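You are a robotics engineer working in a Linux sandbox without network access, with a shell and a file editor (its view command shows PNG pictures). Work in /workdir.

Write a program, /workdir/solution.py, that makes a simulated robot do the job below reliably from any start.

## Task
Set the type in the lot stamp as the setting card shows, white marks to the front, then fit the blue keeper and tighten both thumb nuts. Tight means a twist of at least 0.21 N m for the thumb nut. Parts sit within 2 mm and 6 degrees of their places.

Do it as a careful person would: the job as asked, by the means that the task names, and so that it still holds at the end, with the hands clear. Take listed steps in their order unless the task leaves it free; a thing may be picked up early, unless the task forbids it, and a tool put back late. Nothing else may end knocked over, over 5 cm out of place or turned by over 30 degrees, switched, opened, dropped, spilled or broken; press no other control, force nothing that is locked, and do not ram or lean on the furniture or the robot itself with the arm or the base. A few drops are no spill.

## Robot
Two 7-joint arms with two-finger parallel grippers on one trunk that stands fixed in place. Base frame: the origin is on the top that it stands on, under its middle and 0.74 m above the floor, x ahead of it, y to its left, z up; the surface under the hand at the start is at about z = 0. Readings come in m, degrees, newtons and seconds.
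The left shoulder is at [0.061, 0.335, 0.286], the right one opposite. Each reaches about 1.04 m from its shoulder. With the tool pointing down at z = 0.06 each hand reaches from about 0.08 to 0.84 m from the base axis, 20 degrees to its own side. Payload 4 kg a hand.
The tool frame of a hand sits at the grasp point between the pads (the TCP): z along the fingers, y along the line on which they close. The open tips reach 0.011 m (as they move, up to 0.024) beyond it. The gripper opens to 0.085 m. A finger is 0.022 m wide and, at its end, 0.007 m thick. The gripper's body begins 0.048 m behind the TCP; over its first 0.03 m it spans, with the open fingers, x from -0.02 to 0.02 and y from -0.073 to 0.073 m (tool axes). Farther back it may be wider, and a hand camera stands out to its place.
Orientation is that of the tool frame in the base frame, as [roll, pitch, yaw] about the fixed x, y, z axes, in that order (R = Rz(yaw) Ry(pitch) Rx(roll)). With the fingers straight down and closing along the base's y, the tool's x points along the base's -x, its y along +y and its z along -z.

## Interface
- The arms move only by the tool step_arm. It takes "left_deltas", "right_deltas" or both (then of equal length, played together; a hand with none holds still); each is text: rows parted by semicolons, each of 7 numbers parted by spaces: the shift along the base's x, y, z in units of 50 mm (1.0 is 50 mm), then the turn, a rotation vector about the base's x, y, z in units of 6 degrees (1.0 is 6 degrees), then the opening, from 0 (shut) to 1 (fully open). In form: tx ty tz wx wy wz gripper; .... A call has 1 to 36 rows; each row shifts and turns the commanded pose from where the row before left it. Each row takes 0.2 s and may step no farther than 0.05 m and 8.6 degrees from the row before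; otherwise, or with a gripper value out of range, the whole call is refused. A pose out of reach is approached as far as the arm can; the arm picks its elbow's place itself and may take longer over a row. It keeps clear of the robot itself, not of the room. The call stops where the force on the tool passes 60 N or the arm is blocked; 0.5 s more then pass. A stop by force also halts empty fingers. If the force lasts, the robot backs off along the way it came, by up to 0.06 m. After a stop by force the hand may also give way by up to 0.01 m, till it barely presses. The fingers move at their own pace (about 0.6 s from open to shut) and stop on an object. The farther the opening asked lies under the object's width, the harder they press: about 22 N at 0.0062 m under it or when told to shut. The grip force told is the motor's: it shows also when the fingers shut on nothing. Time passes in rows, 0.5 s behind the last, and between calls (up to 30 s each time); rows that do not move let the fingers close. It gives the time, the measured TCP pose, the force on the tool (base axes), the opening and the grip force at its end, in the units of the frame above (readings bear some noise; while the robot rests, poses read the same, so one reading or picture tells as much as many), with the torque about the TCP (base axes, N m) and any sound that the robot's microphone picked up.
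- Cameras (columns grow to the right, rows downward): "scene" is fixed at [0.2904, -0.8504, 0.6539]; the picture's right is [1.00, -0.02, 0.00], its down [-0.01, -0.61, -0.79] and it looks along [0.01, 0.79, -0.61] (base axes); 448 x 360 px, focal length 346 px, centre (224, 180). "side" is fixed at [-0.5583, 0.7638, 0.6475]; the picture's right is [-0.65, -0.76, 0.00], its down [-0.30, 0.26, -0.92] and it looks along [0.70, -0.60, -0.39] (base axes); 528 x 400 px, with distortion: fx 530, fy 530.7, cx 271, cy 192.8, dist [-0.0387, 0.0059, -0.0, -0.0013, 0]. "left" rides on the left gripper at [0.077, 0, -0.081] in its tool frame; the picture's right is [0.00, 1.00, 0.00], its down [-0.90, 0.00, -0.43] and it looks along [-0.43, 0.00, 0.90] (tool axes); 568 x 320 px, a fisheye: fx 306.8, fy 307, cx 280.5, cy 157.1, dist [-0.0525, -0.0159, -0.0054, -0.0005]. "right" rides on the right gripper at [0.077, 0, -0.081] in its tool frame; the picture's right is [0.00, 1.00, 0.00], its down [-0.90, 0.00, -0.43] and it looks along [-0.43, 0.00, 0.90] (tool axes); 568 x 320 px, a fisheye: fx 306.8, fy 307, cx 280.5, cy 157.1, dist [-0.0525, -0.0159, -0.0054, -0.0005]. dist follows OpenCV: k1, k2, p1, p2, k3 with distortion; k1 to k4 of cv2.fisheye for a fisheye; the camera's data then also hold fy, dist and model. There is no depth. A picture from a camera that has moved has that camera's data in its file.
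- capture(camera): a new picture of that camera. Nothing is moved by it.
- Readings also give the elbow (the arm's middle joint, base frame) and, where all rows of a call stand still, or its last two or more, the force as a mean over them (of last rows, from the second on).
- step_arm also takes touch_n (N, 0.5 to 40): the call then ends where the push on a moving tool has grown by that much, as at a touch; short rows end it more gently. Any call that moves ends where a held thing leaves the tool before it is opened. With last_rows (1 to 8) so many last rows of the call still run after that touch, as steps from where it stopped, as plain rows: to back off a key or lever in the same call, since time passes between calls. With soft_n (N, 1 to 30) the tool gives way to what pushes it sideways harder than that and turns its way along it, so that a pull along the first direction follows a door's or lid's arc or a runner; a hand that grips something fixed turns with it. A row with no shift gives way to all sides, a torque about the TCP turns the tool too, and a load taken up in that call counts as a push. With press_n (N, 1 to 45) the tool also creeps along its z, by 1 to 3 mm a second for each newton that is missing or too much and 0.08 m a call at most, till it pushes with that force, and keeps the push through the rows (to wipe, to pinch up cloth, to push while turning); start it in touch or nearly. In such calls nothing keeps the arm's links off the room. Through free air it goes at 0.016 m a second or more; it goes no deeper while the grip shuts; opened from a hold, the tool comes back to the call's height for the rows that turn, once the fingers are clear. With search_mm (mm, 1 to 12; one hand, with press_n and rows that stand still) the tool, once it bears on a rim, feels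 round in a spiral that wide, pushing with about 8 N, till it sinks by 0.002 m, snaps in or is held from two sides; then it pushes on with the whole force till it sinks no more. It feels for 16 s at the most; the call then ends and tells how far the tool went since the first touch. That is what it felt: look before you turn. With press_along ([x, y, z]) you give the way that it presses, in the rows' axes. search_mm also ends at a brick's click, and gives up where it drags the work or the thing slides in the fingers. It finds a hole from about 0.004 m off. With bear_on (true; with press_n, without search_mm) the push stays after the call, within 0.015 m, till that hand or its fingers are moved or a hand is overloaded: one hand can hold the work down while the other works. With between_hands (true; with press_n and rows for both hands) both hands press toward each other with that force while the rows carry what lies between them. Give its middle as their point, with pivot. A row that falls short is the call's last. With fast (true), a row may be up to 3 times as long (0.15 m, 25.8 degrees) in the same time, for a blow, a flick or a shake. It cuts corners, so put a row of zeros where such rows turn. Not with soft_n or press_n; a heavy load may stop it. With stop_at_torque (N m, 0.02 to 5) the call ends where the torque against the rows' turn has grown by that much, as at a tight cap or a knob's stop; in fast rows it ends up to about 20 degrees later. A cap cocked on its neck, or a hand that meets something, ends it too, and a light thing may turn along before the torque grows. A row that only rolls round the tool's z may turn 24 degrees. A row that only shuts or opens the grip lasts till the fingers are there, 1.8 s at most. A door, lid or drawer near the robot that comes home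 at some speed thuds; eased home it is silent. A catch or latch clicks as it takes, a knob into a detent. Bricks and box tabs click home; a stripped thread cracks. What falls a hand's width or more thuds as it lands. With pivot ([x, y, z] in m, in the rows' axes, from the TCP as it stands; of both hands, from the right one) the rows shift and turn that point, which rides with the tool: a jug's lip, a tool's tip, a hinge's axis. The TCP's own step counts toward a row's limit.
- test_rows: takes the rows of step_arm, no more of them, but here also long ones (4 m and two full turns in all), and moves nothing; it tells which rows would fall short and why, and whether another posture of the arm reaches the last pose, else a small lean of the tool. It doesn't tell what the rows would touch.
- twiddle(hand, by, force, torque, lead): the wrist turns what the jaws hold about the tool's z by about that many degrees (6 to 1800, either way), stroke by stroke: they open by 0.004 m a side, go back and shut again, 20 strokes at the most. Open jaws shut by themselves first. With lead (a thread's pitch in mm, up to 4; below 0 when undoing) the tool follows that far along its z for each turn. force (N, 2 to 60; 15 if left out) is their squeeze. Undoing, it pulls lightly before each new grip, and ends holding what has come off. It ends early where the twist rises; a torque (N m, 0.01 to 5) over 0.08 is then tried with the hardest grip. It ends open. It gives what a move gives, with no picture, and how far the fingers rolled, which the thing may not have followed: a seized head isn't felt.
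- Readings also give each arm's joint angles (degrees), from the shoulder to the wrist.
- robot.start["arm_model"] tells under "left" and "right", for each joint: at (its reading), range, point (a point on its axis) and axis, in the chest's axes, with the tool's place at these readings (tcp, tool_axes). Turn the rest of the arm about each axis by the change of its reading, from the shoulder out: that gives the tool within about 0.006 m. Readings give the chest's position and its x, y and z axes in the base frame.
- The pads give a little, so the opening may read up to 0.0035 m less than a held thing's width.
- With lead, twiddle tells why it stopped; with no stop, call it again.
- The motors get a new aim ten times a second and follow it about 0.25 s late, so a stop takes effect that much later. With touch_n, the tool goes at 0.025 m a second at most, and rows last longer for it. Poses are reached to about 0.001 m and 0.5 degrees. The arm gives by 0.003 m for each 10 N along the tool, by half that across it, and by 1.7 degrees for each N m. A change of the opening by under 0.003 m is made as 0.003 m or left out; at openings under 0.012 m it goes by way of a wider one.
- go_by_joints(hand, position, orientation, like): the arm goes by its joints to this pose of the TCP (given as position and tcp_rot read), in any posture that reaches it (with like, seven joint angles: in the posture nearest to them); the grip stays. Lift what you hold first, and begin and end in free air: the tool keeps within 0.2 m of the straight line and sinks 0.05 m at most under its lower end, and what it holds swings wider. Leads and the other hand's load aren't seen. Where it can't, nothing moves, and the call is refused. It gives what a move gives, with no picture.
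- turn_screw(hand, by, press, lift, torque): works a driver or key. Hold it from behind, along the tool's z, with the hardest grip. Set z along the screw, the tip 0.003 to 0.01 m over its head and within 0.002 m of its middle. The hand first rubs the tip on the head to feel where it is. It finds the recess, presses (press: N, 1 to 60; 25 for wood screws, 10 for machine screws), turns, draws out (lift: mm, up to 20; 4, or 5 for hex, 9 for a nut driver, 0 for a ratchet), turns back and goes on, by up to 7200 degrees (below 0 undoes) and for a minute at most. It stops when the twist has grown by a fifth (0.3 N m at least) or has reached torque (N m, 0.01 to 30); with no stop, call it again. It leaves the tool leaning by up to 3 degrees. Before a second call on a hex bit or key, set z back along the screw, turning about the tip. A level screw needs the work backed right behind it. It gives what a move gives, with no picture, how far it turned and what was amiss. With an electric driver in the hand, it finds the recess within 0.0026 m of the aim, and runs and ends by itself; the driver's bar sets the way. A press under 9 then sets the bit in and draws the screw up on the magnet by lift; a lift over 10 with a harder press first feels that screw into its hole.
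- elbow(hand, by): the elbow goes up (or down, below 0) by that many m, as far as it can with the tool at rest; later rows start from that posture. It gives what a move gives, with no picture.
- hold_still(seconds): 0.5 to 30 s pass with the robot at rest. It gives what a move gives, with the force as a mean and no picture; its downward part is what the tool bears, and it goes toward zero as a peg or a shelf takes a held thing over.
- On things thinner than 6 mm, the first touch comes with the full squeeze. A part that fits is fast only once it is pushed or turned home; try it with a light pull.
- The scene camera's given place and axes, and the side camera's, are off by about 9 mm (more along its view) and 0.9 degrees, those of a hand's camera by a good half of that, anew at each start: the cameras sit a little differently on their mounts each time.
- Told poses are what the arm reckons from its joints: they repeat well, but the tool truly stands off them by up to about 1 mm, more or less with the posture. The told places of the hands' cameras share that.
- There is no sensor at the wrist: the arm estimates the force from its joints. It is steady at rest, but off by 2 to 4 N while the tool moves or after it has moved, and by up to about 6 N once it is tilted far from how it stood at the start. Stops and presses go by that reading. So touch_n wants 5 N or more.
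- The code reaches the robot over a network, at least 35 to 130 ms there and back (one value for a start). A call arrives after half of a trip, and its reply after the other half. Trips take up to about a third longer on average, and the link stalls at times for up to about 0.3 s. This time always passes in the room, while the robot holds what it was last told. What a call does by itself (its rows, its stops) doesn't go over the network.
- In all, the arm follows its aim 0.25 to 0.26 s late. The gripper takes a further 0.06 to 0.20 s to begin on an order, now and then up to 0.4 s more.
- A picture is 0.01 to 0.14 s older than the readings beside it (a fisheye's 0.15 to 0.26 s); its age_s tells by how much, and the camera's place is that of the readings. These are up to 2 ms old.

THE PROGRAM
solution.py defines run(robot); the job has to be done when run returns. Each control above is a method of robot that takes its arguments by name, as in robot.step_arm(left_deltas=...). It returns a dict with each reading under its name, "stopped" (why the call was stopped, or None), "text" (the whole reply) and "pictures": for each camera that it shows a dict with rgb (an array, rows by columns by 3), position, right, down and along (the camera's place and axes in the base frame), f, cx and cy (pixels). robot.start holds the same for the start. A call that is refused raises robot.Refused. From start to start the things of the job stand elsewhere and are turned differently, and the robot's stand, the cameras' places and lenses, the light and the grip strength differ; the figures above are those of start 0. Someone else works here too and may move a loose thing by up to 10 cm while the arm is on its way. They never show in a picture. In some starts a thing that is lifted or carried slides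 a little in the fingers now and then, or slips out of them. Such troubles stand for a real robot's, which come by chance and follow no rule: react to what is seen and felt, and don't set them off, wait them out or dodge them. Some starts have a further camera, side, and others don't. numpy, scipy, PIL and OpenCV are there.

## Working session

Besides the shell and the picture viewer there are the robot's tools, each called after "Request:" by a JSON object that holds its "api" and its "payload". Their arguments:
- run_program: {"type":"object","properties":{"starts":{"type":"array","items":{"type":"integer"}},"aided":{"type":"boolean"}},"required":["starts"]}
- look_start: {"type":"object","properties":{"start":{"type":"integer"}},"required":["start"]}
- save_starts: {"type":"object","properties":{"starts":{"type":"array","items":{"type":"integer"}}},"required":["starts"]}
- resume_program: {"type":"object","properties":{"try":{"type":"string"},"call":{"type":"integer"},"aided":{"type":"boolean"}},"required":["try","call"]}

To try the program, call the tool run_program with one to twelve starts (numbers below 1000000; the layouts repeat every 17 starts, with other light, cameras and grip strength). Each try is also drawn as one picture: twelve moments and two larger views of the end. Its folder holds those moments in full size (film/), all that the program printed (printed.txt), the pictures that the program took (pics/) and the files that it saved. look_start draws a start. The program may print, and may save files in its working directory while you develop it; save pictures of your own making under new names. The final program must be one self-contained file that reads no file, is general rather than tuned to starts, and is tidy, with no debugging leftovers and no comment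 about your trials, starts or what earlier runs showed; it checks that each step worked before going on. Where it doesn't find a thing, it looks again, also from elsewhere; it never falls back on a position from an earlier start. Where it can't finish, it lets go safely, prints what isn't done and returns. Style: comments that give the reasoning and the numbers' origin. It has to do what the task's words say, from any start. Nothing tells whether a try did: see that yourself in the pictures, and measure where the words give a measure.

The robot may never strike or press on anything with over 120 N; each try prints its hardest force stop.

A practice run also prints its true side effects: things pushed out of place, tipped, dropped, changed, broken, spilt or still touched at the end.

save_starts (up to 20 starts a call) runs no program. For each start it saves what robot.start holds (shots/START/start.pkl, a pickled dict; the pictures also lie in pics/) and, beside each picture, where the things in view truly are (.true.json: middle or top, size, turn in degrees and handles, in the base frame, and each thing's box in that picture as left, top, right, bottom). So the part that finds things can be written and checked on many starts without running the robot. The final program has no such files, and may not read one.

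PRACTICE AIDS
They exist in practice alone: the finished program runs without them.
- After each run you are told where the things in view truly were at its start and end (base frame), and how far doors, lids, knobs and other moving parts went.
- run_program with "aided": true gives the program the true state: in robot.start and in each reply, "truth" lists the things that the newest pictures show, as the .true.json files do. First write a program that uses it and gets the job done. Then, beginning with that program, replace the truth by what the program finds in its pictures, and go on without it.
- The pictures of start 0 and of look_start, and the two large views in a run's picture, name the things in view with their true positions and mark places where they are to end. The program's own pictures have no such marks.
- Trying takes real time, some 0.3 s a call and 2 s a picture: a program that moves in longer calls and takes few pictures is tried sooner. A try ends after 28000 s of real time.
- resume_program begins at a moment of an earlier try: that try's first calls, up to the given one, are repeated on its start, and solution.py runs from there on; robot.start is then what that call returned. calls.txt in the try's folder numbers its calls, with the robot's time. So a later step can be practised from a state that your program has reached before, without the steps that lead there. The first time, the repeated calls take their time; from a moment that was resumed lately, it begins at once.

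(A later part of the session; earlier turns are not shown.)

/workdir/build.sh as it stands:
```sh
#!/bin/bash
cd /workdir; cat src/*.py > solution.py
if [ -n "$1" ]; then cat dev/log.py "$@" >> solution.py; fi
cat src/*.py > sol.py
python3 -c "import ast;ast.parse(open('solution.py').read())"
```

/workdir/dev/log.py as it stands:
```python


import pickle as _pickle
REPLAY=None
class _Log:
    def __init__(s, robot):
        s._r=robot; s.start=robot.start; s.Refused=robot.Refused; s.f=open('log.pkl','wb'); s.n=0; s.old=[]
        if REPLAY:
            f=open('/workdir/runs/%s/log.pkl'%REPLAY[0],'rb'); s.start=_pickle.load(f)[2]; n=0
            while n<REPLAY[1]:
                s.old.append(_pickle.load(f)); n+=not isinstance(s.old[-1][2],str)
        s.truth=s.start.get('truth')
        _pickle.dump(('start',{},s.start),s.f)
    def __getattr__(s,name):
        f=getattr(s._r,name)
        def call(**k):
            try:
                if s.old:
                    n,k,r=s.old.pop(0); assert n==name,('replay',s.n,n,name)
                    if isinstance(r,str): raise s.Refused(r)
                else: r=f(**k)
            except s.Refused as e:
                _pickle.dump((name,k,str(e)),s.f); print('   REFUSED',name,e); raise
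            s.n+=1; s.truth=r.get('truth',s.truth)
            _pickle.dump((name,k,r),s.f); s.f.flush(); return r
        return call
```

View /workdir/m.png

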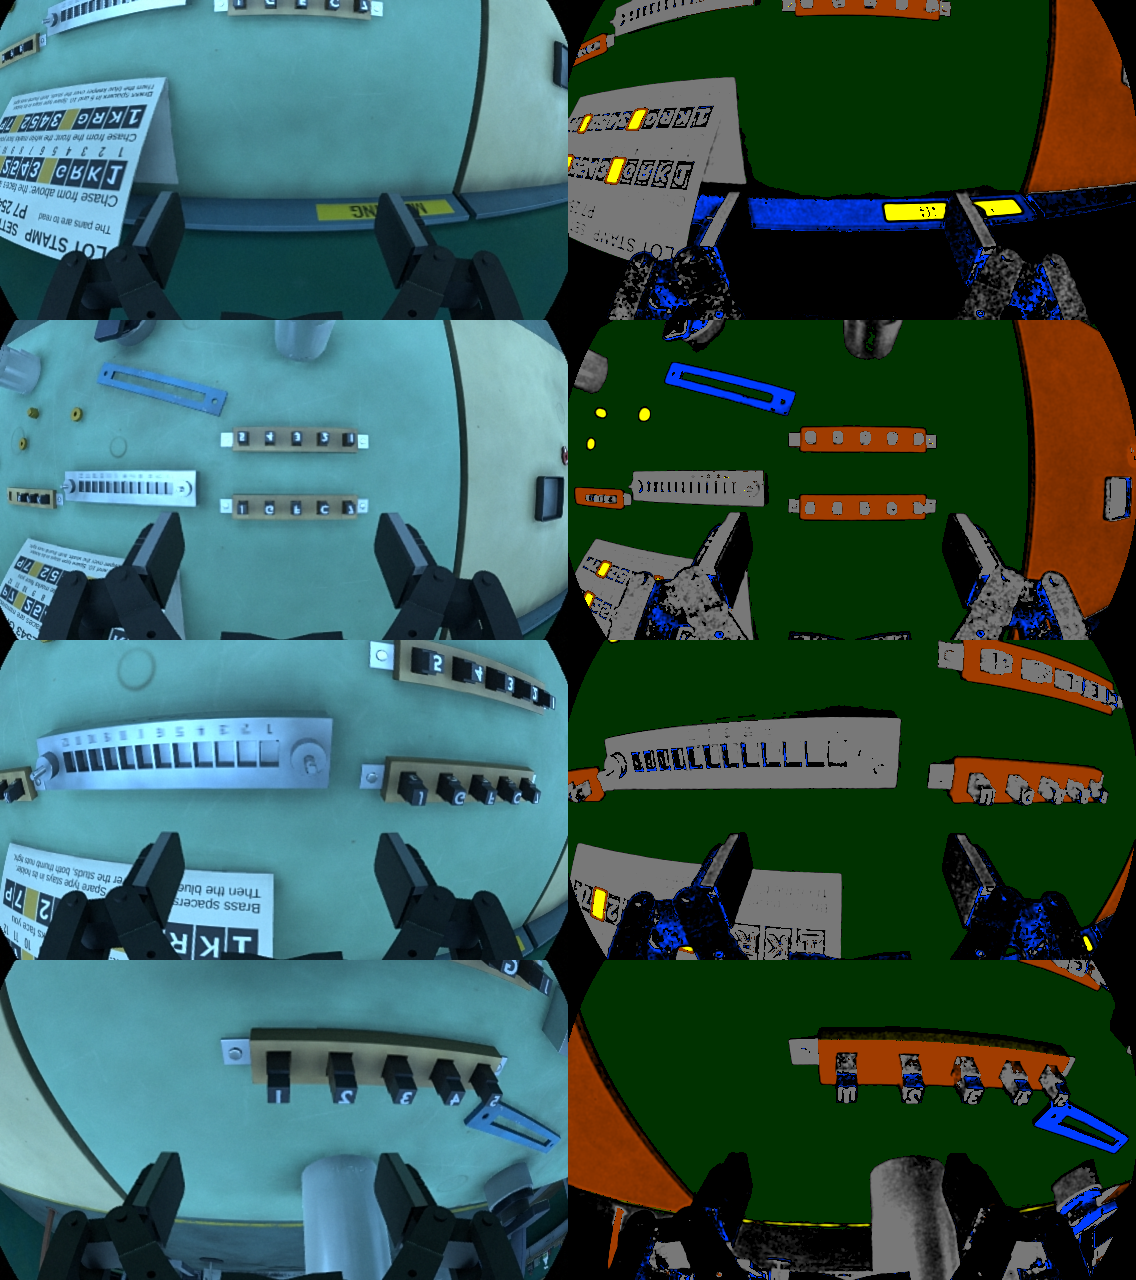

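Request:
{"api": "run_program", "payload": {"starts": [1701,1716,2009,390131,2004,519,520,900005,330097,300073,2016,220019]}}

```text
start 1701: the program ran to its end; ended at 1326 s after 582 calls; force stops 0; side effects: none; picture: runs/067_start1701/film.png
truly, at the start (base frame, m): letter p type middle [0.355, -0.238, 0.027], turned -90.0 degrees; figure seven type middle [0.355, 0.404, 0.027], turned -90.0 degrees; brass spacer middle [0.273, -0.47, 0.017], turned 72.0 degrees; figure two type middle [0.245, 0.362, 0.027], turned -90.0 degrees; figure five type middle [0.245, 0.236, 0.027], turned -90.0 degrees; figure four type middle [0.245, 0.278, 0.027], turned -90.0 degrees; figure three type middle [0.245, 0.32, 0.027], turned -90.0 degrees; brass spacer middle [0.163, -0.267, 0.017], turned -57.0 degrees; letter g type middle [0.355, 0.278, 0.027], turned -90.0 degrees; letter r type middle [0.355, -0.28, 0.027], turned -90.0 degrees; letter k type middle [0.355, -0.196, 0.027], turned -90.0 degrees; figure one type middle [0.245, 0.404, 0.027], turned -90.0 degrees; keeper plate middle [0.142, 0.067, 0.004], turned 72.0 degrees; thumb nut middle [0.183, -0.113, 0.008], turned -79.0 degrees; thumb nut middle [0.231, -0.308, 0.008], turned 155.0 degrees; setting card middle [0.555, -0.096, 0.133], turned -91.0 degrees
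truly, at the end (base frame, m): letter p type middle [0.325, -0.073, 0.039], turned -90.0 degrees; figure seven type middle [0.325, -0.057, 0.039], turned -90.0 degrees; brass spacer middle [0.325, -0.04, 0.037], turned 91.0 degrees; figure two type middle [0.325, -0.023, 0.039], turned -90.0 degrees; figure five type middle [0.325, -0.005, 0.039], turned -89.0 degrees; figure four type middle [0.325, 0.011, 0.039], turned -89.0 degrees; figure three type middle [0.325, 0.028, 0.039], turned -90.0 degrees; brass spacer middle [0.325, 0.045, 0.037], turned -90.0 degrees; letter g type middle [0.325, 0.062, 0.039], turned -90.0 degrees; letter r type middle [0.324, 0.08, 0.039], turned -90.0 degrees; letter k type middle [0.325, 0.097, 0.039], turned -89.0 degrees; figure one type middle [0.325, 0.114, 0.039], turned -90.0 degrees; keeper plate middle [0.325, 0.02, 0.05], turned -90.0 degrees; thumb nut middle [0.325, 0.142, 0.062], turned 165.0 degrees; thumb nut middle [0.325, -0.102, 0.062], turned 39.0 degrees; type chase middle [0.325, 0.02, 0.033], turned -90.0 degrees
The stamp is set, the keeper is on and both nuts are tight.

start 1716: the program ran to its end; ended at 1310 s after 564 calls; force stops 0; side effects: none; picture: runs/067_start1716/film.png
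truly, at the start (base frame, m): letter p type middle [0.405, -0.388, 0.027], turned -90.0 degrees; figure seven type middle [0.405, 0.254, 0.027], turned -90.0 degrees; brass spacer middle [0.218, -0.386, 0.017], turned 57.0 degrees; figure two type middle [0.295, 0.212, 0.027], turned -90.0 degrees; figure five type middle [0.295, 0.086, 0.027], turned -90.0 degrees; figure four type middle [0.295, 0.128, 0.027], turned -90.0 degrees; figure three type middle [0.295, 0.17, 0.027], turned -90.0 degrees; brass spacer middle [0.435, -0.223, 0.017], turned 155.0 degrees; letter g type middle [0.405, 0.128, 0.027], turned -90.0 degrees; letter r type middle [0.405, -0.43, 0.027], turned -90.0 degrees; letter k type middle [0.405, -0.346, 0.027], turned -90.0 degrees; figure one type middle [0.295, 0.254, 0.027], turned -90.0 degrees; keeper plate middle [0.128, 0.069, 0.004], turned 102.0 degrees; thumb nut middle [0.305, -0.27, 0.008], turned -57.0 degrees; thumb nut middle [0.293, -0.474, 0.008], turned -123.0 degrees; setting card middle [0.597, -0.196, 0.133], turned -88.0 degrees
truly, at the end (base frame, m): letter p type middle [0.376, -0.223, 0.039], turned -90.0 degrees; figure seven type middle [0.375, -0.206, 0.039], turned -90.0 degrees; brass spacer middle [0.375, -0.189, 0.037], turned -90.0 degrees; figure two type middle [0.376, -0.172, 0.039], turned -90.0 degrees; figure five type middle [0.375, -0.155, 0.039], turned -90.0 degrees; figure four type middle [0.375, -0.138, 0.039], turned -90.0 degrees; figure three type middle [0.375, -0.121, 0.039], turned -90.0 degrees; brass spacer middle [0.375, -0.104, 0.037], turned -89.0 degrees; letter g type middle [0.375, -0.087, 0.039], turned -90.0 degrees; letter r type middle [0.375, -0.07, 0.039], turned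 -90.0 degrees; letter k type middle [0.375, -0.053, 0.039], turned -90.0 degrees; figure one type middle [0.375, -0.036, 0.039], turned -90.0 degrees; keeper plate middle [0.375, -0.129, 0.05], turned -90.0 degrees; thumb nut middle [0.375, -0.252, 0.062], turned -179.0 degrees; thumb nut middle [0.375, -0.008, 0.062], turned 116.0 degrees; type chase middle [0.375, -0.13, 0.033], turned -90.0 degrees
The stamp is set, the keeper is on and both nuts are tight.

start 2009: the program ran to its end; ended at 1232 s after 545 calls; force stops 0; side effects: none; picture: runs/067_start2009/film.png
truly, at the start (base frame, m): letter p type middle [0.405, -0.288, 0.027], turned -90.0 degrees; figure seven type middle [0.405, 0.354, 0.027], turned -90.0 degrees; brass spacer middle [0.286, -0.148, 0.017], turned -107.0 degrees; figure two type middle [0.295, 0.312, 0.027], turned -90.0 degrees; figure five type middle [0.295, 0.186, 0.027], turned -90.0 degrees; figure four type middle [0.295, 0.228, 0.027], turned -90.0 degrees; figure three type middle [0.295, 0.27, 0.027], turned -90.0 degrees; brass spacer middle [0.226, -0.161, 0.017], turned 90.0 degrees; letter g type middle [0.405, 0.228, 0.027], turned -90.0 degrees; letter r type middle [0.405, -0.33, 0.027], turned -90.0 degrees; letter k type middle [0.405, -0.246, 0.027], turned -90.0 degrees; figure one type middle [0.295, 0.354, 0.027], turned -90.0 degrees; keeper plate middle [0.184, 0.002, 0.004], turned -67.0 degrees; thumb nut middle [0.351, -0.272, 0.008], turned -85.0 degrees; thumb nut middle [0.337, -0.379, 0.008], turned -39.0 degrees; letter j type middle [0.405, 0.186, 0.027], turned -90.0 degrees
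truly, at the end (base frame, m): letter p type middle [0.376, -0.123, 0.039], turned -90.0 degrees; figure seven type middle [0.376, -0.106, 0.039], turned -90.0 degrees; brass spacer middle [0.376, -0.089, 0.037], turned 90.0 degrees; figure two type middle [0.376, -0.072, 0.039], turned -90.0 degrees; figure five type middle [0.375, -0.055, 0.039], turned -89.0 degrees; figure four type middle [0.375, -0.038, 0.039], turned -89.0 degrees; figure three type middle [0.376, -0.021, 0.039], turned -90.0 degrees; brass spacer middle [0.376, -0.004, 0.037], turned -90.0 degrees; letter g type middle [0.376, 0.013, 0.039], turned -90.0 degrees; letter r type middle [0.375, 0.03, 0.039], turned -90.0 degrees; letter k type middle [0.375, 0.047, 0.039], turned -90.0 degrees; figure one type middle [0.375, 0.064, 0.039], turned -90.0 degrees; keeper plate middle [0.376, -0.029, 0.05], turned 90.0 degrees; thumb nut middle [0.375, 0.092, 0.062], turned 158.0 degrees; thumb nut middle [0.375, -0.152, 0.062], turned -150.0 degrees; type chase middle [0.375, -0.03, 0.033], turned -90.0 degrees
The stamp is set, the keeper is on and both nuts are tight.

start 390131: the program ran to its end; ended at 1457 s after 641 calls; force stops 0; side effects: none; picture: runs/067_start390131/film.png
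truly, at the start (base frame, m): letter p type middle [0.405, -0.288, 0.027], turned -90.0 degrees; figure seven type middle [0.405, 0.354, 0.027], turned -90.0 degrees; brass spacer middle [0.214, -0.26, 0.017], turned -127.0 degrees; figure two type middle [0.295, 0.312, 0.027], turned -90.0 degrees; figure five type middle [0.295, 0.186, 0.027], turned -90.0 degrees; figure four type middle [0.295, 0.228, 0.027], turned -90.0 degrees; figure three type middle [0.295, 0.27, 0.027], turned -90.0 degrees; brass spacer middle [0.368, -0.533, 0.017], turned 165.0 degrees; letter g type middle [0.405, 0.228, 0.027], turned -90.0 degrees; letter r type middle [0.405, -0.33, 0.027], turned -90.0 degrees; letter k type middle [0.405, -0.246, 0.027], turned -90.0 degrees; figure one type middle [0.295, 0.354, 0.027], turned -90.0 degrees; keeper plate middle [0.209, -0.014, 0.004], turned 97.0 degrees; thumb nut middle [0.309, -0.23, 0.008], turned -116.0 degrees; thumb nut middle [0.318, -0.35, 0.008], turned 173.0 degrees; letter j type middle [0.405, 0.186, 0.027], turned -90.0 degrees
truly, at the end (base frame, m): letter p type middle [0.375, -0.123, 0.039], turned -90.0 degrees; figure seven type middle [0.375, -0.106, 0.039], turned -90.0 degrees; brass spacer middle [0.375, -0.004, 0.037], turned 90.0 degrees; figure two type middle [0.375, -0.073, 0.039], turned -90.0 degrees; figure five type middle [0.375, -0.055, 0.039], turned -90.0 degrees; figure four type middle [0.375, -0.038, 0.039], turned -90.0 degrees; figure three type middle [0.375, -0.021, 0.039], turned -91.0 degrees; brass spacer middle [0.375, -0.089, 0.037], turned 90.0 degrees; letter g type middle [0.375, 0.013, 0.039], turned -90.0 degrees; letter r type middle [0.375, 0.03, 0.039], turned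 -90.0 degrees; letter k type middle [0.375, 0.047, 0.039], turned -90.0 degrees; figure one type middle [0.375, 0.064, 0.039], turned -90.0 degrees; keeper plate middle [0.375, -0.029, 0.05], turned -90.0 degrees; thumb nut middle [0.375, 0.092, 0.062], turned 138.0 degrees; thumb nut middle [0.375, -0.152, 0.062], turned 52.0 degrees; type chase middle [0.375, -0.03, 0.033], turned -90.0 degrees
Trying again for pocket 10: the spacer has slipped out of the fingers.
The stamp is set, the keeper is on and both nuts are tight.

start 2004: the program ran to its end; ended at 1672 s after 719 calls; force stops 0; side effects: none; picture: runs/067_start2004/film.png
truly, at the start (base frame, m): letter p type middle [0.405, -0.288, 0.027], turned -90.0 degrees; figure seven type middle [0.405, 0.354, 0.027], turned -90.0 degrees; brass spacer middle [0.214, -0.26, 0.017], turned -127.0 degrees; figure two type middle [0.295, 0.312, 0.027], turned -90.0 degrees; figure five type middle [0.295, 0.186, 0.027], turned -90.0 degrees; figure four type middle [0.295, 0.228, 0.027], turned -90.0 degrees; figure three type middle [0.295, 0.27, 0.027], turned -90.0 degrees; brass spacer middle [0.368, -0.533, 0.017], turned 165.0 degrees; letter g type middle [0.405, 0.228, 0.027], turned -90.0 degrees; letter r type middle [0.405, -0.33, 0.027], turned -90.0 degrees; letter k type middle [0.405, -0.246, 0.027], turned -90.0 degrees; figure one type middle [0.295, 0.354, 0.027], turned -90.0 degrees; keeper plate middle [0.209, -0.014, 0.004], turned 97.0 degrees; thumb nut middle [0.309, -0.23, 0.008], turned -116.0 degrees; thumb nut middle [0.318, -0.35, 0.008], turned 173.0 degrees; setting card middle [0.59, 0.033, 0.133], turned -100.0 degrees
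truly, at the end (base frame, m): letter p type middle [0.375, -0.123, 0.039], turned -91.0 degrees; figure seven type middle [0.375, -0.106, 0.039], turned -90.0 degrees; brass spacer middle [0.375, -0.004, 0.037], turned 90.0 degrees; figure two type middle [0.375, -0.072, 0.039], turned -89.0 degrees; figure five type middle [0.375, -0.055, 0.039], turned -90.0 degrees; figure four type middle [0.375, -0.038, 0.039], turned -90.0 degrees; figure three type middle [0.375, -0.021, 0.039], turned -90.0 degrees; brass spacer middle [0.375, -0.09, 0.037], turned 90.0 degrees; letter g type middle [0.375, 0.013, 0.039], turned -90.0 degrees; letter r type middle [0.375, 0.03, 0.039], turned -90.0 degrees; letter k type middle [0.375, 0.046, 0.039], turned -90.0 degrees; figure one type middle [0.375, 0.064, 0.039], turned -90.0 degrees; keeper plate middle [0.375, -0.029, 0.05], turned 90.0 degrees; thumb nut middle [0.375, 0.092, 0.062], turned 134.0 degrees; thumb nut middle [0.375, -0.152, 0.062], turned 64.0 degrees; type chase middle [0.375, -0.03, 0.033], turned -90.0 degrees
Trying again for pocket 8: the piece of type has slipped out of the fingers.
Trying again for pocket 10: the spacer has slipped out of the fingers.
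Trying again for the keeper: the fingers did not close on the keeper.
The stamp is set, the keeper is on and both nuts are tight.

start 519: the program ran to its end; ended at 1542 s after 612 calls; force stops 0; side effects: none; picture: runs/067_start519/film.png
truly, at the start (base frame, m): letter p type middle [0.405, -0.238, 0.027], turned -90.0 degrees; figure seven type middle [0.405, 0.404, 0.027], turned -90.0 degrees; brass spacer middle [0.443, 0.013, 0.017], turned 113.0 degrees; figure two type middle [0.295, 0.362, 0.027], turned -90.0 degrees; figure five type middle [0.295, 0.236, 0.027], turned -90.0 degrees; figure four type middle [0.295, 0.278, 0.027], turned -90.0 degrees; figure three type middle [0.295, 0.32, 0.027], turned -90.0 degrees; brass spacer middle [0.284, -0.151, 0.017], turned 125.0 degrees; letter g type middle [0.405, 0.278, 0.027], turned -90.0 degrees; letter r type middle [0.405, -0.28, 0.027], turned -90.0 degrees; letter k type middle [0.405, -0.196, 0.027], turned -90.0 degrees; figure one type middle [0.295, 0.404, 0.027], turned -90.0 degrees; keeper plate middle [0.207, 0.044, 0.004], turned -70.0 degrees; thumb nut middle [0.234, -0.19, 0.008], turned -114.0 degrees; thumb nut middle [0.264, -0.269, 0.008], turned -61.0 degrees; setting card middle [0.619, -0.093, 0.133], turned -94.0 degrees
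truly, at the end (base frame, m): letter p type middle [0.375, -0.073, 0.039], turned -90.0 degrees; figure seven type middle [0.375, -0.056, 0.039], turned -90.0 degrees; brass spacer middle [0.375, 0.046, 0.037], turned -90.0 degrees; figure two type middle [0.375, -0.022, 0.039], turned -90.0 degrees; figure five type middle [0.375, -0.005, 0.039], turned -90.0 degrees; figure four type middle [0.375, 0.012, 0.039], turned -90.0 degrees; figure three type middle [0.375, 0.029, 0.039], turned -90.0 degrees; brass spacer middle [0.375, -0.04, 0.037], turned -90.0 degrees; letter g type middle [0.375, 0.063, 0.039], turned -90.0 degrees; letter r type middle [0.375, 0.08, 0.039], turned -90.0 degrees; letter k type middle [0.375, 0.097, 0.039], turned -90.0 degrees; figure one type middle [0.375, 0.114, 0.039], turned -91.0 degrees; keeper plate middle [0.374, 0.02, 0.05], turned 90.0 degrees; thumb nut middle [0.375, 0.142, 0.062], turned 136.0 degrees; thumb nut middle [0.375, -0.102, 0.062], turned -173.0 degrees; type chase middle [0.375, 0.02, 0.033], turned -90.0 degrees
The stamp is set, the keeper is on and both nuts are tight.

start 520: the program ran to its end; ended at 1589 s after 695 calls; force stops 0; side effects: none; picture: runs/067_start520/film.png
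truly, at the start (base frame, m): letter p type middle [0.224, -0.066, 0.027], turned -135.0 degrees; figure seven type middle [0.678, 0.388, 0.027], turned -135.0 degrees; brass spacer middle [0.09, -0.063, 0.017], turned -131.0 degrees; figure two type middle [0.571, 0.436, 0.027], turned -135.0 degrees; figure five type middle [0.482, 0.347, 0.027], turned -135.0 degrees; figure four type middle [0.511, 0.377, 0.027], turned -135.0 degrees; figure three type middle [0.541, 0.406, 0.027], turned -135.0 degrees; brass spacer middle [0.12, -0.08, 0.01], turned 40.0 degrees; letter g type middle [0.589, 0.299, 0.027], turned -135.0 degrees; letter r type middle [0.194, -0.096, 0.027], turned -135.0 degrees; letter k type middle [0.254, -0.036, 0.027], turned -135.0 degrees; figure one type middle [0.6, 0.466, 0.027], turned -135.0 degrees; keeper plate middle [0.268, 0.386, 0.004], turned 9.0 degrees; thumb nut middle [0.211, 0.074, 0.008], turned -155.0 degrees; thumb nut middle [0.123, 0.069, 0.008], turned 55.0 degrees; setting card middle [0.49, -0.034, 0.133], turned -131.0 degrees
truly, at the end (base frame, m): letter p type middle [0.319, 0.072, 0.039], turned -135.0 degrees; figure seven type middle [0.331, 0.084, 0.039], turned -136.0 degrees; brass spacer middle [0.403, 0.156, 0.037], turned 45.0 degrees; figure two type middle [0.355, 0.108, 0.039], turned -135.0 degrees; figure five type middle [0.367, 0.12, 0.039], turned -135.0 degrees; figure four type middle [0.38, 0.132, 0.039], turned -135.0 degrees; figure three type middle [0.391, 0.144, 0.039], turned -135.0 degrees; brass spacer middle [0.344, 0.096, 0.037], turned 45.0 degrees; letter g type middle [0.415, 0.168, 0.039], turned -135.0 degrees; letter r type middle [0.427, 0.18, 0.039], turned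 -136.0 degrees; letter k type middle [0.44, 0.192, 0.039], turned -136.0 degrees; figure one type middle [0.452, 0.204, 0.039], turned -135.0 degrees; keeper plate middle [0.386, 0.138, 0.05], turned -135.0 degrees; thumb nut middle [0.299, 0.052, 0.062], turned 50.0 degrees; thumb nut middle [0.472, 0.224, 0.062], turned -101.0 degrees; type chase middle [0.385, 0.138, 0.033], turned -135.0 degrees
Trying again for pocket 10: the right arm finds no way to [0.316 0.182 0.15 ].
While freeing the hand: the spacer has slipped out of the fingers.
The stamp is set, the keeper is on and both nuts are tight.

start 900005: the program ran to its end; ended at 1396 s after 567 calls; force stops 0; side effects: none; picture: runs/067_start900005/film.png
truly, at the start (base frame, m): letter p type middle [0.405, -0.288, 0.027], turned -90.0 degrees; figure seven type middle [0.405, 0.354, 0.027], turned -90.0 degrees; brass spacer middle [0.534, -0.437, 0.017], turned -90.0 degrees; figure two type middle [0.295, 0.312, 0.027], turned -90.0 degrees; figure five type middle [0.295, 0.186, 0.027], turned -90.0 degrees; figure four type middle [0.295, 0.228, 0.027], turned -90.0 degrees; figure three type middle [0.295, 0.27, 0.027], turned -90.0 degrees; brass spacer middle [0.368, -0.213, 0.017], turned 92.0 degrees; letter g type middle [0.405, 0.228, 0.027], turned -90.0 degrees; letter r type middle [0.405, -0.33, 0.027], turned -90.0 degrees; letter k type middle [0.405, -0.246, 0.027], turned -90.0 degrees; figure one type middle [0.295, 0.354, 0.027], turned -90.0 degrees; keeper plate middle [0.24, -0.065, 0.004], turned -98.0 degrees; thumb nut middle [0.311, -0.262, 0.008], turned -87.0 degrees; thumb nut middle [0.242, -0.276, 0.008], turned -39.0 degrees; setting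 card middle [0.595, -0.121, 0.133], turned -82.0 degrees
truly, at the end (base frame, m): letter p type middle [0.375, -0.123, 0.039], turned -90.0 degrees; figure seven type middle [0.375, -0.106, 0.039], turned -90.0 degrees; brass spacer middle [0.375, -0.089, 0.037], turned 90.0 degrees; figure two type middle [0.375, -0.072, 0.039], turned -90.0 degrees; figure five type middle [0.375, -0.055, 0.039], turned -90.0 degrees; figure four type middle [0.375, -0.038, 0.039], turned -90.0 degrees; figure three type middle [0.375, -0.021, 0.039], turned -90.0 degrees; brass spacer middle [0.375, -0.004, 0.037], turned -90.0 degrees; letter g type middle [0.375, 0.013, 0.039], turned -91.0 degrees; letter r type middle [0.375, 0.03, 0.039], turned -89.0 degrees; letter k type middle [0.375, 0.047, 0.039], turned -90.0 degrees; figure one type middle [0.375, 0.064, 0.039], turned -90.0 degrees; keeper plate middle [0.375, -0.03, 0.05], turned 90.0 degrees; thumb nut middle [0.375, -0.152, 0.062], turned 153.0 degrees; thumb nut middle [0.375, 0.092, 0.062], turned -158.0 degrees; type chase middle [0.375, -0.03, 0.033], turned -90.0 degrees
The stamp is set, the keeper is on and both nuts are tight.

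start 330097: the program ran to its end; ended at 1434 s after 581 calls; force stops 0; side effects: none; picture: runs/067_start330097/film.png
truly, at the start (base frame, m): letter p type middle [0.405, -0.288, 0.027], turned -90.0 degrees; figure seven type middle [0.405, 0.354, 0.027], turned -90.0 degrees; brass spacer middle [0.534, -0.437, 0.017], turned -90.0 degrees; figure two type middle [0.295, 0.312, 0.027], turned -90.0 degrees; figure five type middle [0.295, 0.186, 0.027], turned -90.0 degrees; figure four type middle [0.295, 0.228, 0.027], turned -90.0 degrees; figure three type middle [0.295, 0.27, 0.027], turned -90.0 degrees; brass spacer middle [0.368, -0.213, 0.017], turned 92.0 degrees; letter g type middle [0.405, 0.228, 0.027], turned -90.0 degrees; letter r type middle [0.405, -0.33, 0.027], turned -90.0 degrees; letter k type middle [0.405, -0.246, 0.027], turned -90.0 degrees; figure one type middle [0.295, 0.354, 0.027], turned -90.0 degrees; keeper plate middle [0.24, -0.065, 0.004], turned -98.0 degrees; thumb nut middle [0.311, -0.262, 0.008], turned -87.0 degrees; thumb nut middle [0.242, -0.276, 0.008], turned -39.0 degrees; setting card middle [0.595, -0.121, 0.133], turned -82.0 degrees
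truly, at the end (base frame, m): letter p type middle [0.375, -0.123, 0.039], turned -90.0 degrees; figure seven type middle [0.375, -0.107, 0.039], turned -90.0 degrees; brass spacer middle [0.375, -0.089, 0.037], turned -90.0 degrees; figure two type middle [0.375, -0.072, 0.039], turned -90.0 degrees; figure five type middle [0.375, -0.055, 0.039], turned -90.0 degrees; figure four type middle [0.375, -0.038, 0.039], turned -89.0 degrees; figure three type middle [0.375, -0.022, 0.039], turned -90.0 degrees; brass spacer middle [0.375, -0.004, 0.037], turned -90.0 degrees; letter g type middle [0.375, 0.013, 0.039], turned -90.0 degrees; letter r type middle [0.375, 0.03, 0.039], turned -90.0 degrees; letter k type middle [0.375, 0.047, 0.039], turned -90.0 degrees; figure one type middle [0.375, 0.064, 0.039], turned -91.0 degrees; keeper plate middle [0.375, -0.029, 0.05], turned 90.0 degrees; thumb nut middle [0.375, 0.092, 0.062], turned 162.0 degrees; thumb nut middle [0.375, -0.152, 0.062], turned -149.0 degrees; type chase middle [0.375, -0.03, 0.033], turned -90.0 degrees
The stamp is set, the keeper is on and both nuts are tight.

start 300073: the program ran to its end; ended at 1253 s after 547 calls; force stops 0; side effects: none; picture: runs/067_start300073/film.png
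truly, at the start (base frame, m): letter p type middle [0.405, -0.338, 0.027], turned -90.0 degrees; figure seven type middle [0.405, 0.304, 0.027], turned -90.0 degrees; brass spacer middle [0.482, -0.084, 0.017], turned -50.0 degrees; figure two type middle [0.295, 0.262, 0.027], turned -90.0 degrees; figure five type middle [0.295, 0.136, 0.027], turned -90.0 degrees; figure four type middle [0.295, 0.178, 0.027], turned -90.0 degrees; figure three type middle [0.295, 0.22, 0.027], turned -90.0 degrees; brass spacer middle [0.354, -0.323, 0.017], turned 102.0 degrees; letter g type middle [0.405, 0.178, 0.027], turned -90.0 degrees; letter r type middle [0.405, -0.38, 0.027], turned -90.0 degrees; letter k type middle [0.405, -0.296, 0.027], turned -90.0 degrees; figure one type middle [0.295, 0.304, 0.027], turned -90.0 degrees; keeper plate middle [0.246, -0.075, 0.004], turned -67.0 degrees; thumb nut middle [0.227, -0.248, 0.008], turned -115.0 degrees; thumb nut middle [0.215, -0.355, 0.008], turned -67.0 degrees; setting card middle [0.628, -0.024, 0.133], turned -91.0 degrees
truly, at the end (base frame, m): letter p type middle [0.375, -0.173, 0.039], turned -90.0 degrees; figure seven type middle [0.375, -0.156, 0.039], turned -90.0 degrees; brass spacer middle [0.375, -0.139, 0.037], turned 90.0 degrees; figure two type middle [0.375, -0.122, 0.039], turned -90.0 degrees; figure five type middle [0.375, -0.105, 0.039], turned -91.0 degrees; figure four type middle [0.375, -0.089, 0.039], turned -90.0 degrees; figure three type middle [0.375, -0.072, 0.039], turned -90.0 degrees; brass spacer middle [0.375, -0.054, 0.037], turned -91.0 degrees; letter g type middle [0.375, -0.037, 0.039], turned -90.0 degrees; letter r type middle [0.375, -0.02, 0.039],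 turned -91.0 degrees; letter k type middle [0.375, -0.003, 0.039], turned -90.0 degrees; figure one type middle [0.375, 0.014, 0.039], turned -90.0 degrees; keeper plate middle [0.375, -0.079, 0.05], turned 90.0 degrees; thumb nut middle [0.375, 0.042, 0.062], turned 136.0 degrees; thumb nut middle [0.375, -0.202, 0.062], turned 176.0 degrees; type chase middle [0.375, -0.08, 0.033], turned -90.0 degrees
The stamp is set, the keeper is on and both nuts are tight.

start 2016: the program ran to its end; ended at 2035 s after 883 calls; force stops 0; side effects: none; picture: runs/067_start2016/film.png
truly, at the start (base frame, m): letter p type middle [0.224, -0.066, 0.027], turned -135.0 degrees; figure seven type middle [0.678, 0.388, 0.027], turned -135.0 degrees; brass spacer middle [0.09, -0.063, 0.017], turned -131.0 degrees; figure two type middle [0.571, 0.436, 0.027], turned -135.0 degrees; figure five type middle [0.482, 0.347, 0.027], turned -135.0 degrees; figure four type middle [0.511, 0.377, 0.027], turned -135.0 degrees; figure three type middle [0.541, 0.406, 0.027], turned -135.0 degrees; brass spacer middle [0.12, -0.08, 0.01], turned 40.0 degrees; letter g type middle [0.589, 0.299, 0.027], turned -135.0 degrees; letter r type middle [0.194, -0.096, 0.027], turned -135.0 degrees; letter k type middle [0.254, -0.036, 0.027], turned -135.0 degrees; figure one type middle [0.6, 0.466, 0.027], turned -135.0 degrees; keeper plate middle [0.268, 0.386, 0.004], turned 9.0 degrees; thumb nut middle [0.211, 0.074, 0.008], turned -155.0 degrees; thumb nut middle [0.123, 0.069, 0.008], turned 55.0 degrees; setting card middle [0.49, -0.034, 0.133], turned -131.0 degrees
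truly, at the end (base frame, m): letter p type middle [0.32, 0.072, 0.039], turned -135.0 degrees; figure seven type middle [0.332, 0.084, 0.039], turned -135.0 degrees; brass spacer middle [0.404, 0.156, 0.037], turned -135.0 degrees; figure two type middle [0.355, 0.108, 0.039], turned -135.0 degrees; figure five type middle [0.368, 0.12, 0.039], turned -135.0 degrees; figure four type middle [0.38, 0.132, 0.039], turned -135.0 degrees; figure three type middle [0.391, 0.144, 0.039], turned -135.0 degrees; brass spacer middle [0.343, 0.096, 0.037], turned 45.0 degrees; letter g type middle [0.416, 0.168, 0.039], turned -135.0 degrees; letter r type middle [0.428, 0.18, 0.039], turned -135.0 degrees; letter k type middle [0.44, 0.192, 0.039], turned -135.0 degrees; figure one type middle [0.452, 0.204, 0.039], turned -135.0 degrees; keeper plate middle [0.386, 0.138, 0.05], turned -135.0 degrees; thumb nut middle [0.299, 0.052, 0.062], turned 50.0 degrees; thumb nut middle [0.472, 0.224, 0.062], turned -106.0 degrees; type chase middle [0.385, 0.138, 0.033], turned -135.0 degrees
Trying again for pocket 9: the piece of type has slipped.
Trying again for pocket 10: the right arm finds no way to [0.316 0.182 0.15 ].
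Trying again for pocket 10: the right arm finds no way to [0.316 0.182 0.15 ].
Trying again for pocket 10: the spacer has slipped out of the fingers.
The stamp is set, the keeper is on and both nuts are tight.

start 220019: the program ran to its end; ended at 1480 s after 601 calls; force stops 0; side effects: none; picture: runs/067_start220019/film.png
truly, at the start (base frame, m): letter p type middle [0.405, -0.388, 0.027], turned -90.0 degrees; figure seven type middle [0.405, 0.254, 0.027], turned -90.0 degrees; brass spacer middle [0.371, -0.448, 0.017], turned -30.0 degrees; figure two type middle [0.295, 0.212, 0.027], turned -90.0 degrees; figure five type middle [0.295, 0.086, 0.027], turned -90.0 degrees; figure four type middle [0.295, 0.128, 0.027], turned -90.0 degrees; figure three type middle [0.295, 0.17, 0.027], turned -90.0 degrees; brass spacer middle [0.214, -0.314, 0.017], turned -148.0 degrees; letter g type middle [0.405, 0.128, 0.027], turned -90.0 degrees; letter r type middle [0.405, -0.43, 0.027], turned -90.0 degrees; letter k type middle [0.405, -0.346, 0.027], turned -90.0 degrees; figure one type middle [0.295, 0.254, 0.027], turned -90.0 degrees; keeper plate middle [0.263, -0.09, 0.004], turned -77.0 degrees; thumb nut middle [0.313, -0.3, 0.008], turned -66.0 degrees; thumb nut middle [0.32, -0.444, 0.008], turned -31.0 degrees; setting card middle [0.564, -0.029, 0.133], turned -84.0 degrees
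truly, at the end (base frame, m): letter p type middle [0.375, -0.223, 0.039], turned -90.0 degrees; figure seven type middle [0.375, -0.207, 0.039], turned -90.0 degrees; brass spacer middle [0.375, -0.104, 0.037], turned 90.0 degrees; figure two type middle [0.375, -0.172, 0.039], turned -90.0 degrees; figure five type middle [0.375, -0.156, 0.039], turned -90.0 degrees; figure four type middle [0.375, -0.138, 0.039], turned -90.0 degrees; figure three type middle [0.375, -0.121, 0.039], turned -90.0 degrees; brass spacer middle [0.375, -0.189, 0.037], turned 90.0 degrees; letter g type middle [0.375, -0.087, 0.039], turned -90.0 degrees; letter r type middle [0.375, -0.071, 0.039], turned -90.0 degrees; letter k type middle [0.375, -0.053, 0.039], turned -90.0 degrees; figure one type middle [0.375, -0.036, 0.039], turned -90.0 degrees; keeper plate middle [0.375, -0.129, 0.05], turned 90.0 degrees; thumb nut middle [0.375, -0.008, 0.062], turned 176.0 degrees; thumb nut middle [0.375, -0.252, 0.062], turned -148.0 degrees; type chase middle [0.375, -0.13, 0.033], turned -90.0 degrees
The stamp is set, the keeper is on and both nuts are tight.
```

```bash
cd /workdir; ./build.sh >/dev/null; cp solution.py final_067.py; grep -n "==\|no way\|slipped\|did not close" runs/067_start520/trace.txt | cut -c1-220 | sed -n 1,40p; echo; grep -n "==\|no way\|slipped" runs/067_start2016/trace.txt | cut -c1-220| sed -n 8,40p
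```

```text
22: 354.9 #161 next_move == pocket 1 piece of type left 0/0 
32: 399.1 #186 next_move == pocket 2 piece of type left 0/0 
42: 428.7 #209 next_move == pocket 3 piece of type left 0/0 
52: 460.0 #233 next_move == pocket 4 piece of type left 0/0 
62: 487.7 #256 next_move == pocket 5 spacer left 30/30 DETOUR
67: 518.1 #274 next_move == pocket 5 spacer left 0/0 
77: 554.9 #298 next_move == pocket 6 piece of type left 0/0 
87: 584.0 #321 next_move == pocket 7 piece of type left 0/0 
97: 613.1 #344 next_move == pocket 8 piece of type left 0/0 
107: 641.8 #367 next_move == pocket 9 piece of type left 0/0 
117: 672.1 #390 next_move == pocket 10 spacer left 15/15 DETOUR
122: 703.1 #408 next_move == pocket 10 spacer right 30/60 DETOUR
128: 772.5 #431 put_down TROUBLE the right arm finds no way to [0.316 0.182 0.15 ]
129: 772.5 #431 >>> Trying again for pocket 10: the right arm finds no way to [0.316 0.182 0.15 ].
130: 779.6 #436 put_down TROUBLE the spacer has slipped out of the fingers
131: 779.6 #436 >>> While freeing the hand: the spacer has slipped out of the fingers.
154: 856.9 #486 next_move == pocket 10 spacer left 0/0 
164: 891.5 #509 next_move == pocket 11 piece of type left 0/0 
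174: 925.1 #532 next_move == pocket 12 piece of type left 0/0 
187: 968.2 #564 next_move == the keeper keeper left 10/10 
197:1002.9 #587 next_move == the left thumb nut thumb nut left 0/0 
221:1282.7 #635 next_move == the right thumb nut thumb nut left 0/0 

96: 653.0 #334 next_move == pocket 7 piece of type left 0/0 
106: 682.0 #357 next_move == pocket 8 piece of type left 0/0 
117: 716.9 #382 next_move == pocket 9 piece of type left 0/0 
120: 729.6 #392 lift TROUBLE the piece of type has slipped
121: 729.6 #392 >>> Trying again for pocket 9: the piece of type has slipped.
126: 755.5 #406 next_move == pocket 9 piece of type left 0/0 
138: 800.6 #434 next_move == pocket 10 spacer left 15/15 DETOUR
143: 832.0 #452 next_move == pocket 10 spacer right 30/60 DETOUR
149: 898.1 #473 put_down TROUBLE the right arm finds no way to [0.316 0.182 0.15 ]
150: 898.1 #473 >>> Trying again for pocket 10: the right arm finds no way to [0.316 0.182 0.15 ].
161: 940.1 #504 next_move == pocket 10 spacer right 0/0 DETOUR
166: 990.7 #523 next_move == pocket 10 spacer right 30/60 DETOUR
171:1025.0 #538 put_down TROUBLE the right arm finds no way to [0.316 0.182 0.15 ]
172:1025.0 #538 >>> Trying again for pocket 10: the right arm finds no way to [0.316 0.182 0.15 ].
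183:1066.5 #568 next_move == pocket 10 spacer right 0/0 DETOUR
188:1110.1 #586 next_move == pocket 10 spacer left 30/60 DETOUR
192:1145.8 #604 put_down TROUBLE the spacer has slipped out of the fingers
193:1145.8 #604 >>> Trying again for pocket 10: the spacer has slipped out of the fingers.
216:1220.4 #648 next_move == pocket 10 spacer left 60/30 DETOUR
223:1272.8 #668 next_move == pocket 10 spacer left 0/0 
233:1304.9 #692 next_move == pocket 11 piece of type left 0/0 
243:1337.3 #715 next_move == pocket 12 piece of type left 0/0 
256:1374.8 #746 next_move == the keeper keeper left 10/10 
266:1414.5 #771 next_move == the left thumb nut thumb nut left 0/0 
298:1765.8 #835 next_move == the right thumb nut thumb nut left 0/0 
```

```bash
cd /workdir; sed -n 140,372p src/30_arm.py
```

```text
    # ---- routes

    def clearance(self, poses, opening=None, ignore=(), loaded=True):
        """The least distance between the hand, at these poses, and the room's things."""
        points = hand_points(round(self.opening if opening is None else opening, 3))
        if self.load is not None and loaded:
            points = np.vstack([points, carry(self.hold, self.load.shape.points[::3])])
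        return self.room.clearance(np.array([carry(p, points) for p in poses]), ignore)

    def crossings(self, start, end):
        """Ways from one raised pose to another: turning either way round, on an arc about the
        arm's foot (which keeps the reach even) or straight, tilted or held upright."""
        closing = [np.degrees(np.arctan2(p[1, 1], p[0, 1])) for p in (start, end)]
        short = (closing[1] - closing[0] + 180) % 360 - 180
        upright = [pointing_down(p[:3, 3], p) for p in (start, end)]
        for (first, last), arc, yaw in itertools.product(
                ((start, end), upright), (True, False), (short, short - np.copysign(360, short))):
            move, spin = difference(first, pose(last[:3, 3], turn(Z, -yaw)[:3, :3] @ last[:3, :3]))
            a, b = (complex(*(p[:2, 3] - self.foot[:2])) for p in (first, last))
            count = int(max(norm(move) / 0.04, abs(yaw) / 20, np.degrees(norm(spin)) / 15)) + 1
            way = [first]
            for share in np.arange(1, count + 1) / count:
                step = advance(first, move * share, spin * share)
                step[:3, :3] = turn(Z, yaw * share)[:3, :3] @ step[:3, :3]
                if arc:
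                    spot = (abs(a) + (abs(b) - abs(a)) * share) * np.exp(
                        1j * (np.angle(a) + np.angle(b / a) * share))
                    step[:2, 3] = self.foot[:2] + (spot.real, spot.imag)
                way.append(step)
            yield [start, *way, end]

    def route(self, target, paths=((),), margin=JOINT_MARGIN):
        """A way up, across and down to target, after which one of the paths can follow."""
        here, tested = self.tool, 0
        for height in (LOW, 0.16, 0.22, HIGH):
            up, over = (at_height(p, max(height, p[2, 3])) for p in (here, target))
            # Next to the trunk the way's ends are themselves closer than the usual gap.
            gap = np.clip(self.clearance([up, over]) - 0.002, 0.003, CROSSING_GAP)
            # Likewise, an arm that stands at a joint's stop may stay near it on the way.
            least = np.clip(self.margin(self.follow(self.joints, [up])) - 3, -20, margin)
            for way in self.crossings(up, over):
                if self.clearance(way) < gap:
                    continue
                trace = self.follow(self.joints, way + [target])
                # The first steps only leave the place where the arm already is.
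                if trace is None or self.margin(trace[min(3, len(trace) - 1):]) < least:
                    continue
                if all(self.margin(self.follow(trace[-1], [target, *path])) < margin
                       for path in paths):
                    continue
                if self.passes(way + [target, *paths[0][:1]]):
                    return way + [target]
                tested += 1
                if tested == 5:
                    return None
        return None

    def passes(self, path):
        """Whether the robot itself finds the whole path in reach and clear of its own parts."""
        ends = path[:1] + path[1:-6][::len(path) // 26 + 1] + path[1:][-6:]
        return "fall short" not in self.room.ask("test_rows", **self.text(self.steps(ends)))["text"]

    def travel(self, target, onward=(), further=()):
        """Go to target over the things on the bench, by way of a new posture if need be.
        That must do for the onward pose, and should do for one of the further paths too."""
        self.claim(target[:3, 3])
        for paths in filter(None, ([[*onward, *path] for path in further], [onward])):
            way = self.route(target, paths)
            for remedy in (self.come_back, self.lift_elbow,
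                           functools.partial(self.new_posture, target, paths)):
                if way is None and remedy():
                    way = self.route(target, paths)
            if way:
                self.way_back = []
                self.go(way, stride=0.025 if self.load else 0.045)
                return
        self.dead_ends.append([target, *onward][-1])
        raise Trouble(f"the {self.name} arm finds no way to {target[:3, 3].round(3)}")

    def claim(self, *spots):
        """Have the other arm leave room for this one to go to these spots."""
        self.room.worker = self
        for other in self.room.arms:
            if other is not self:
                other.make_way(self, [self.tool[:3, 3], *spots])

    def lift_elbow(self):
        """The elbow drifts sideways from move to move; tells whether it had to be set up."""
        raised, swivel = np.degrees(self.joints[1:3])
        # With the upper arm near upright there is no telling which way is up for the elbow.
        if raised < 20 or not 25 < abs(swivel) < 120:
            return False
        self.call("elbow", by=0.3)
        return True

    def come_back(self):
        """Retrace the way by which the arm stepped aside; tells whether there was one."""
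        way, self.way_back = self.way_back, []
        if way:
            self.claim(*(step[:3, 3] for step in way[::3]))
            self.go(way, stride=0.045, strict=False)
        return bool(way)

    def new_posture(self, target, paths):
        """Take up a posture that suits target and one of the paths from there; tells whether it
        did. It is only done high over the middle of the bench, where the swing meets nothing."""
        way = carry(self.room.chase.frame, (0, -0.12, 0)) - self.foot
        hub = self.foot + 0.42 * way / norm(way) + HIGH * Z
        postures = (self.posture([target, *path]) for path in paths)
        joints = next((joints for joints in postures if joints is not None), None)
        way = next(self.crossings(at_height(target, LOW), pointing_down(hub, target)))
        trace = None if joints is None else self.follow(joints, way)
        if trace is None:
            return False
        # The last joint only rolls the hand. Asked for a roll near its stop, the robot would
        # choose a posture of its own.
        joints = np.r_[trace[-1, :6], np.clip(trace[-1, 6], -2.5, 2.5)]
        if self.margin(joints[None]) < JOINT_MARGIN:
            return False
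        self.claim(hub, target[:3, 3])
        ways = (self.route(pointing_down(hub, turn(Z, change) @ self.tool), margin=margin)
                for margin in (JOINT_MARGIN, -15, -60) for change in (0, 45, -45, 90, -90, 180))
        way = next(filter(None, ways), None)
        if way is None:
            return False
        self.go(way, stride=0.03, strict=False)
        return norm(self.tool[:3, 3] - hub) < 0.08 and self.swing(joints)

    def swing(self, joints, halvings=2):
        """Go by the joints; tells whether it did. What is refused whole may do in halves."""
        tool = self.forward(joints)[0]
        angles = Rotation.from_matrix(tool[:3, :3]).as_euler("xyz", degrees=True)
        try:
            reply = self.call("go_by_joints", position=tool[:3, 3].tolist(),
                              orientation=angles.tolist(), like=np.degrees(joints).tolist())
        except Trouble:
            return halvings > 0 and all(self.swing(end, halvings - 1)
                                        for end in ((self.joints + joints) / 2, joints))
        return not reply["stopped"]

    def make_way(self, worker, spots):
        """Get out of the way if the other arm needs room to reach these spots."""
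        spots = [*spots, *carry(self.room.chase.frame, [(x, 0, 0) for x in STUDS])]
        lane = np.vstack([np.linspace(worker.foot, spot, 12) for spot in spots])[:, :2]

        def gap(hand, elbow=None):
            # Each hand reaches out up to 0.11 m with its camera, so 0.34 m leaves plenty. An
            # elbow is slimmer; when it is up, it stands a third of the way out to the hand.
            elbow = (2 * self.foot + hand) / 3 if elbow is None else elbow
            return min(norm(lane - hand[:2], axis=1).min(),
                       norm(lane - elbow[:2], axis=1).min() + 0.08, 0.34)

        if gap(self.tool[:3, 3]) < 0.28 or self.tool[2, 3] <= LOW:
            self.step_aside(gap)
        hand = self.tool[:3, 3]
        if gap(hand, self.reading("elbow")) < min(gap(hand) - 0.02, 0.25):
            self.call("elbow", by=0.3)

    def step_aside(self, gap):
        """Swing round, high up, to the place with the widest gap."""
        # With the elbow out to one side, a long swing winds the shoulder up to its stops.
        self.lift_elbow()
        here = self.tool
        bearing = np.degrees(np.arctan2(*(here[:3, 3] - self.foot)[1::-1]))
        # At 0.4 m the upper arm stays off the upright, where joints 1 and 3 trade places.
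        places = [(carry(flat(*self.foot[:2], angle), (radius, 0, HIGH)), angle - bearing, radius)
                  for angle in range(-120, 121, 15) for radius in (0.4, 0.28)]
        places.sort(key=lambda place: (-gap(place[0]), -place[2], abs(place[1])))
        for place, swing, _ in places:
            if gap(place) < gap(here[:3, 3]) + 0.03 and here[2, 3] > HIGH - 0.05:
                return
            for change in (swing, swing + 90, swing - 90):
                target = pointing_down(place, turn(Z, change) @ here)
                way = self.clearance([target]) > 0.03 and self.route(target)
                if way:
                    self.way_back = way[-2::-1] + self.way_back
                    self.go(way, stride=0.045)
                    return

    # ---- moves

    def steps(self, poses):
        return [np.concatenate(difference(a, b)) for a, b in zip([self.aim, *poses], poses)]

    def text(self, steps):
        """Steps (shift, rotation vector) as the argument that step_arm takes."""
        rows = [[*step[:3] / 0.05, *np.degrees(step[3:]) / 6, self.grip / FULL_OPENING]
                for step in steps]
        return {f"{self.name}_deltas": ";".join(" ".join(f"{v:.5f}" for v in r) for r in rows)}

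    def call(self, control, **arguments):
        """One of the robot's own routines; where it leaves the commanded pose is not told."""
        reply = self.room.ask(control, hand=self.name, **arguments)
        self.aim, self.fixes = self.tool, 1
        return reply

    def play(self, steps, **options):
        """Send steps; gives the reason if the robot stopped them.

        Rows count from the commanded pose, round which the joints stick and slip by 0.3 mm.
        So that pose is kept by dead reckoning and as a running mean over the readings."""
        for first in range(0, len(steps), 36):
            batch = steps[first:first + 36]
            stopped = self.room.ask("step_arm", **self.text(batch), **options)["stopped"]
            for step in batch:
                self.aim = advance(self.aim, step[:3], step[3:])
            move, spin = difference(self.aim, self.tool)
            if stopped or norm(move) > 0.0015 or norm(spin) > 0.02:
                self.fixes = 0
            if np.any(batch) or not self.fixes:
                self.fixes = min(self.fixes + 1, 5)
                self.aim = advance(self.aim, move / self.fixes, spin / self.fixes)
            if stopped and self.load and "left the tool" in stopped:
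                raise Trouble(f"the {self.load.name} has slipped out of the fingers")
            if stopped:
                return stopped
        return None

    def line(self, path, stride, swing=8):
        """Steps along straight lines through the poses of path."""
        return self.steps([step for start, end in zip([self.aim, *path], path)
                           for step in between(start, end, stride, swing)])

    def go(self, path, stride=0.02, strict=True):
        """Through the poses of path, in free air."""
        # A reading taken under load is off by the arm's give, and so is the move after it.
        for way in (path, path[-1:]):
            stopped = self.play(self.line(way, stride))
            move, spin = difference(self.tool, path[-1])
            if stopped or norm(move) < 0.002 and norm(spin) < 0.03:
                break
        if stopped or strict and (norm(move) > 0.004 or norm(spin) > 0.04):
            raise Trouble(f"the {self.name} arm did not arrive: {stopped or 'it fell short'}")
```

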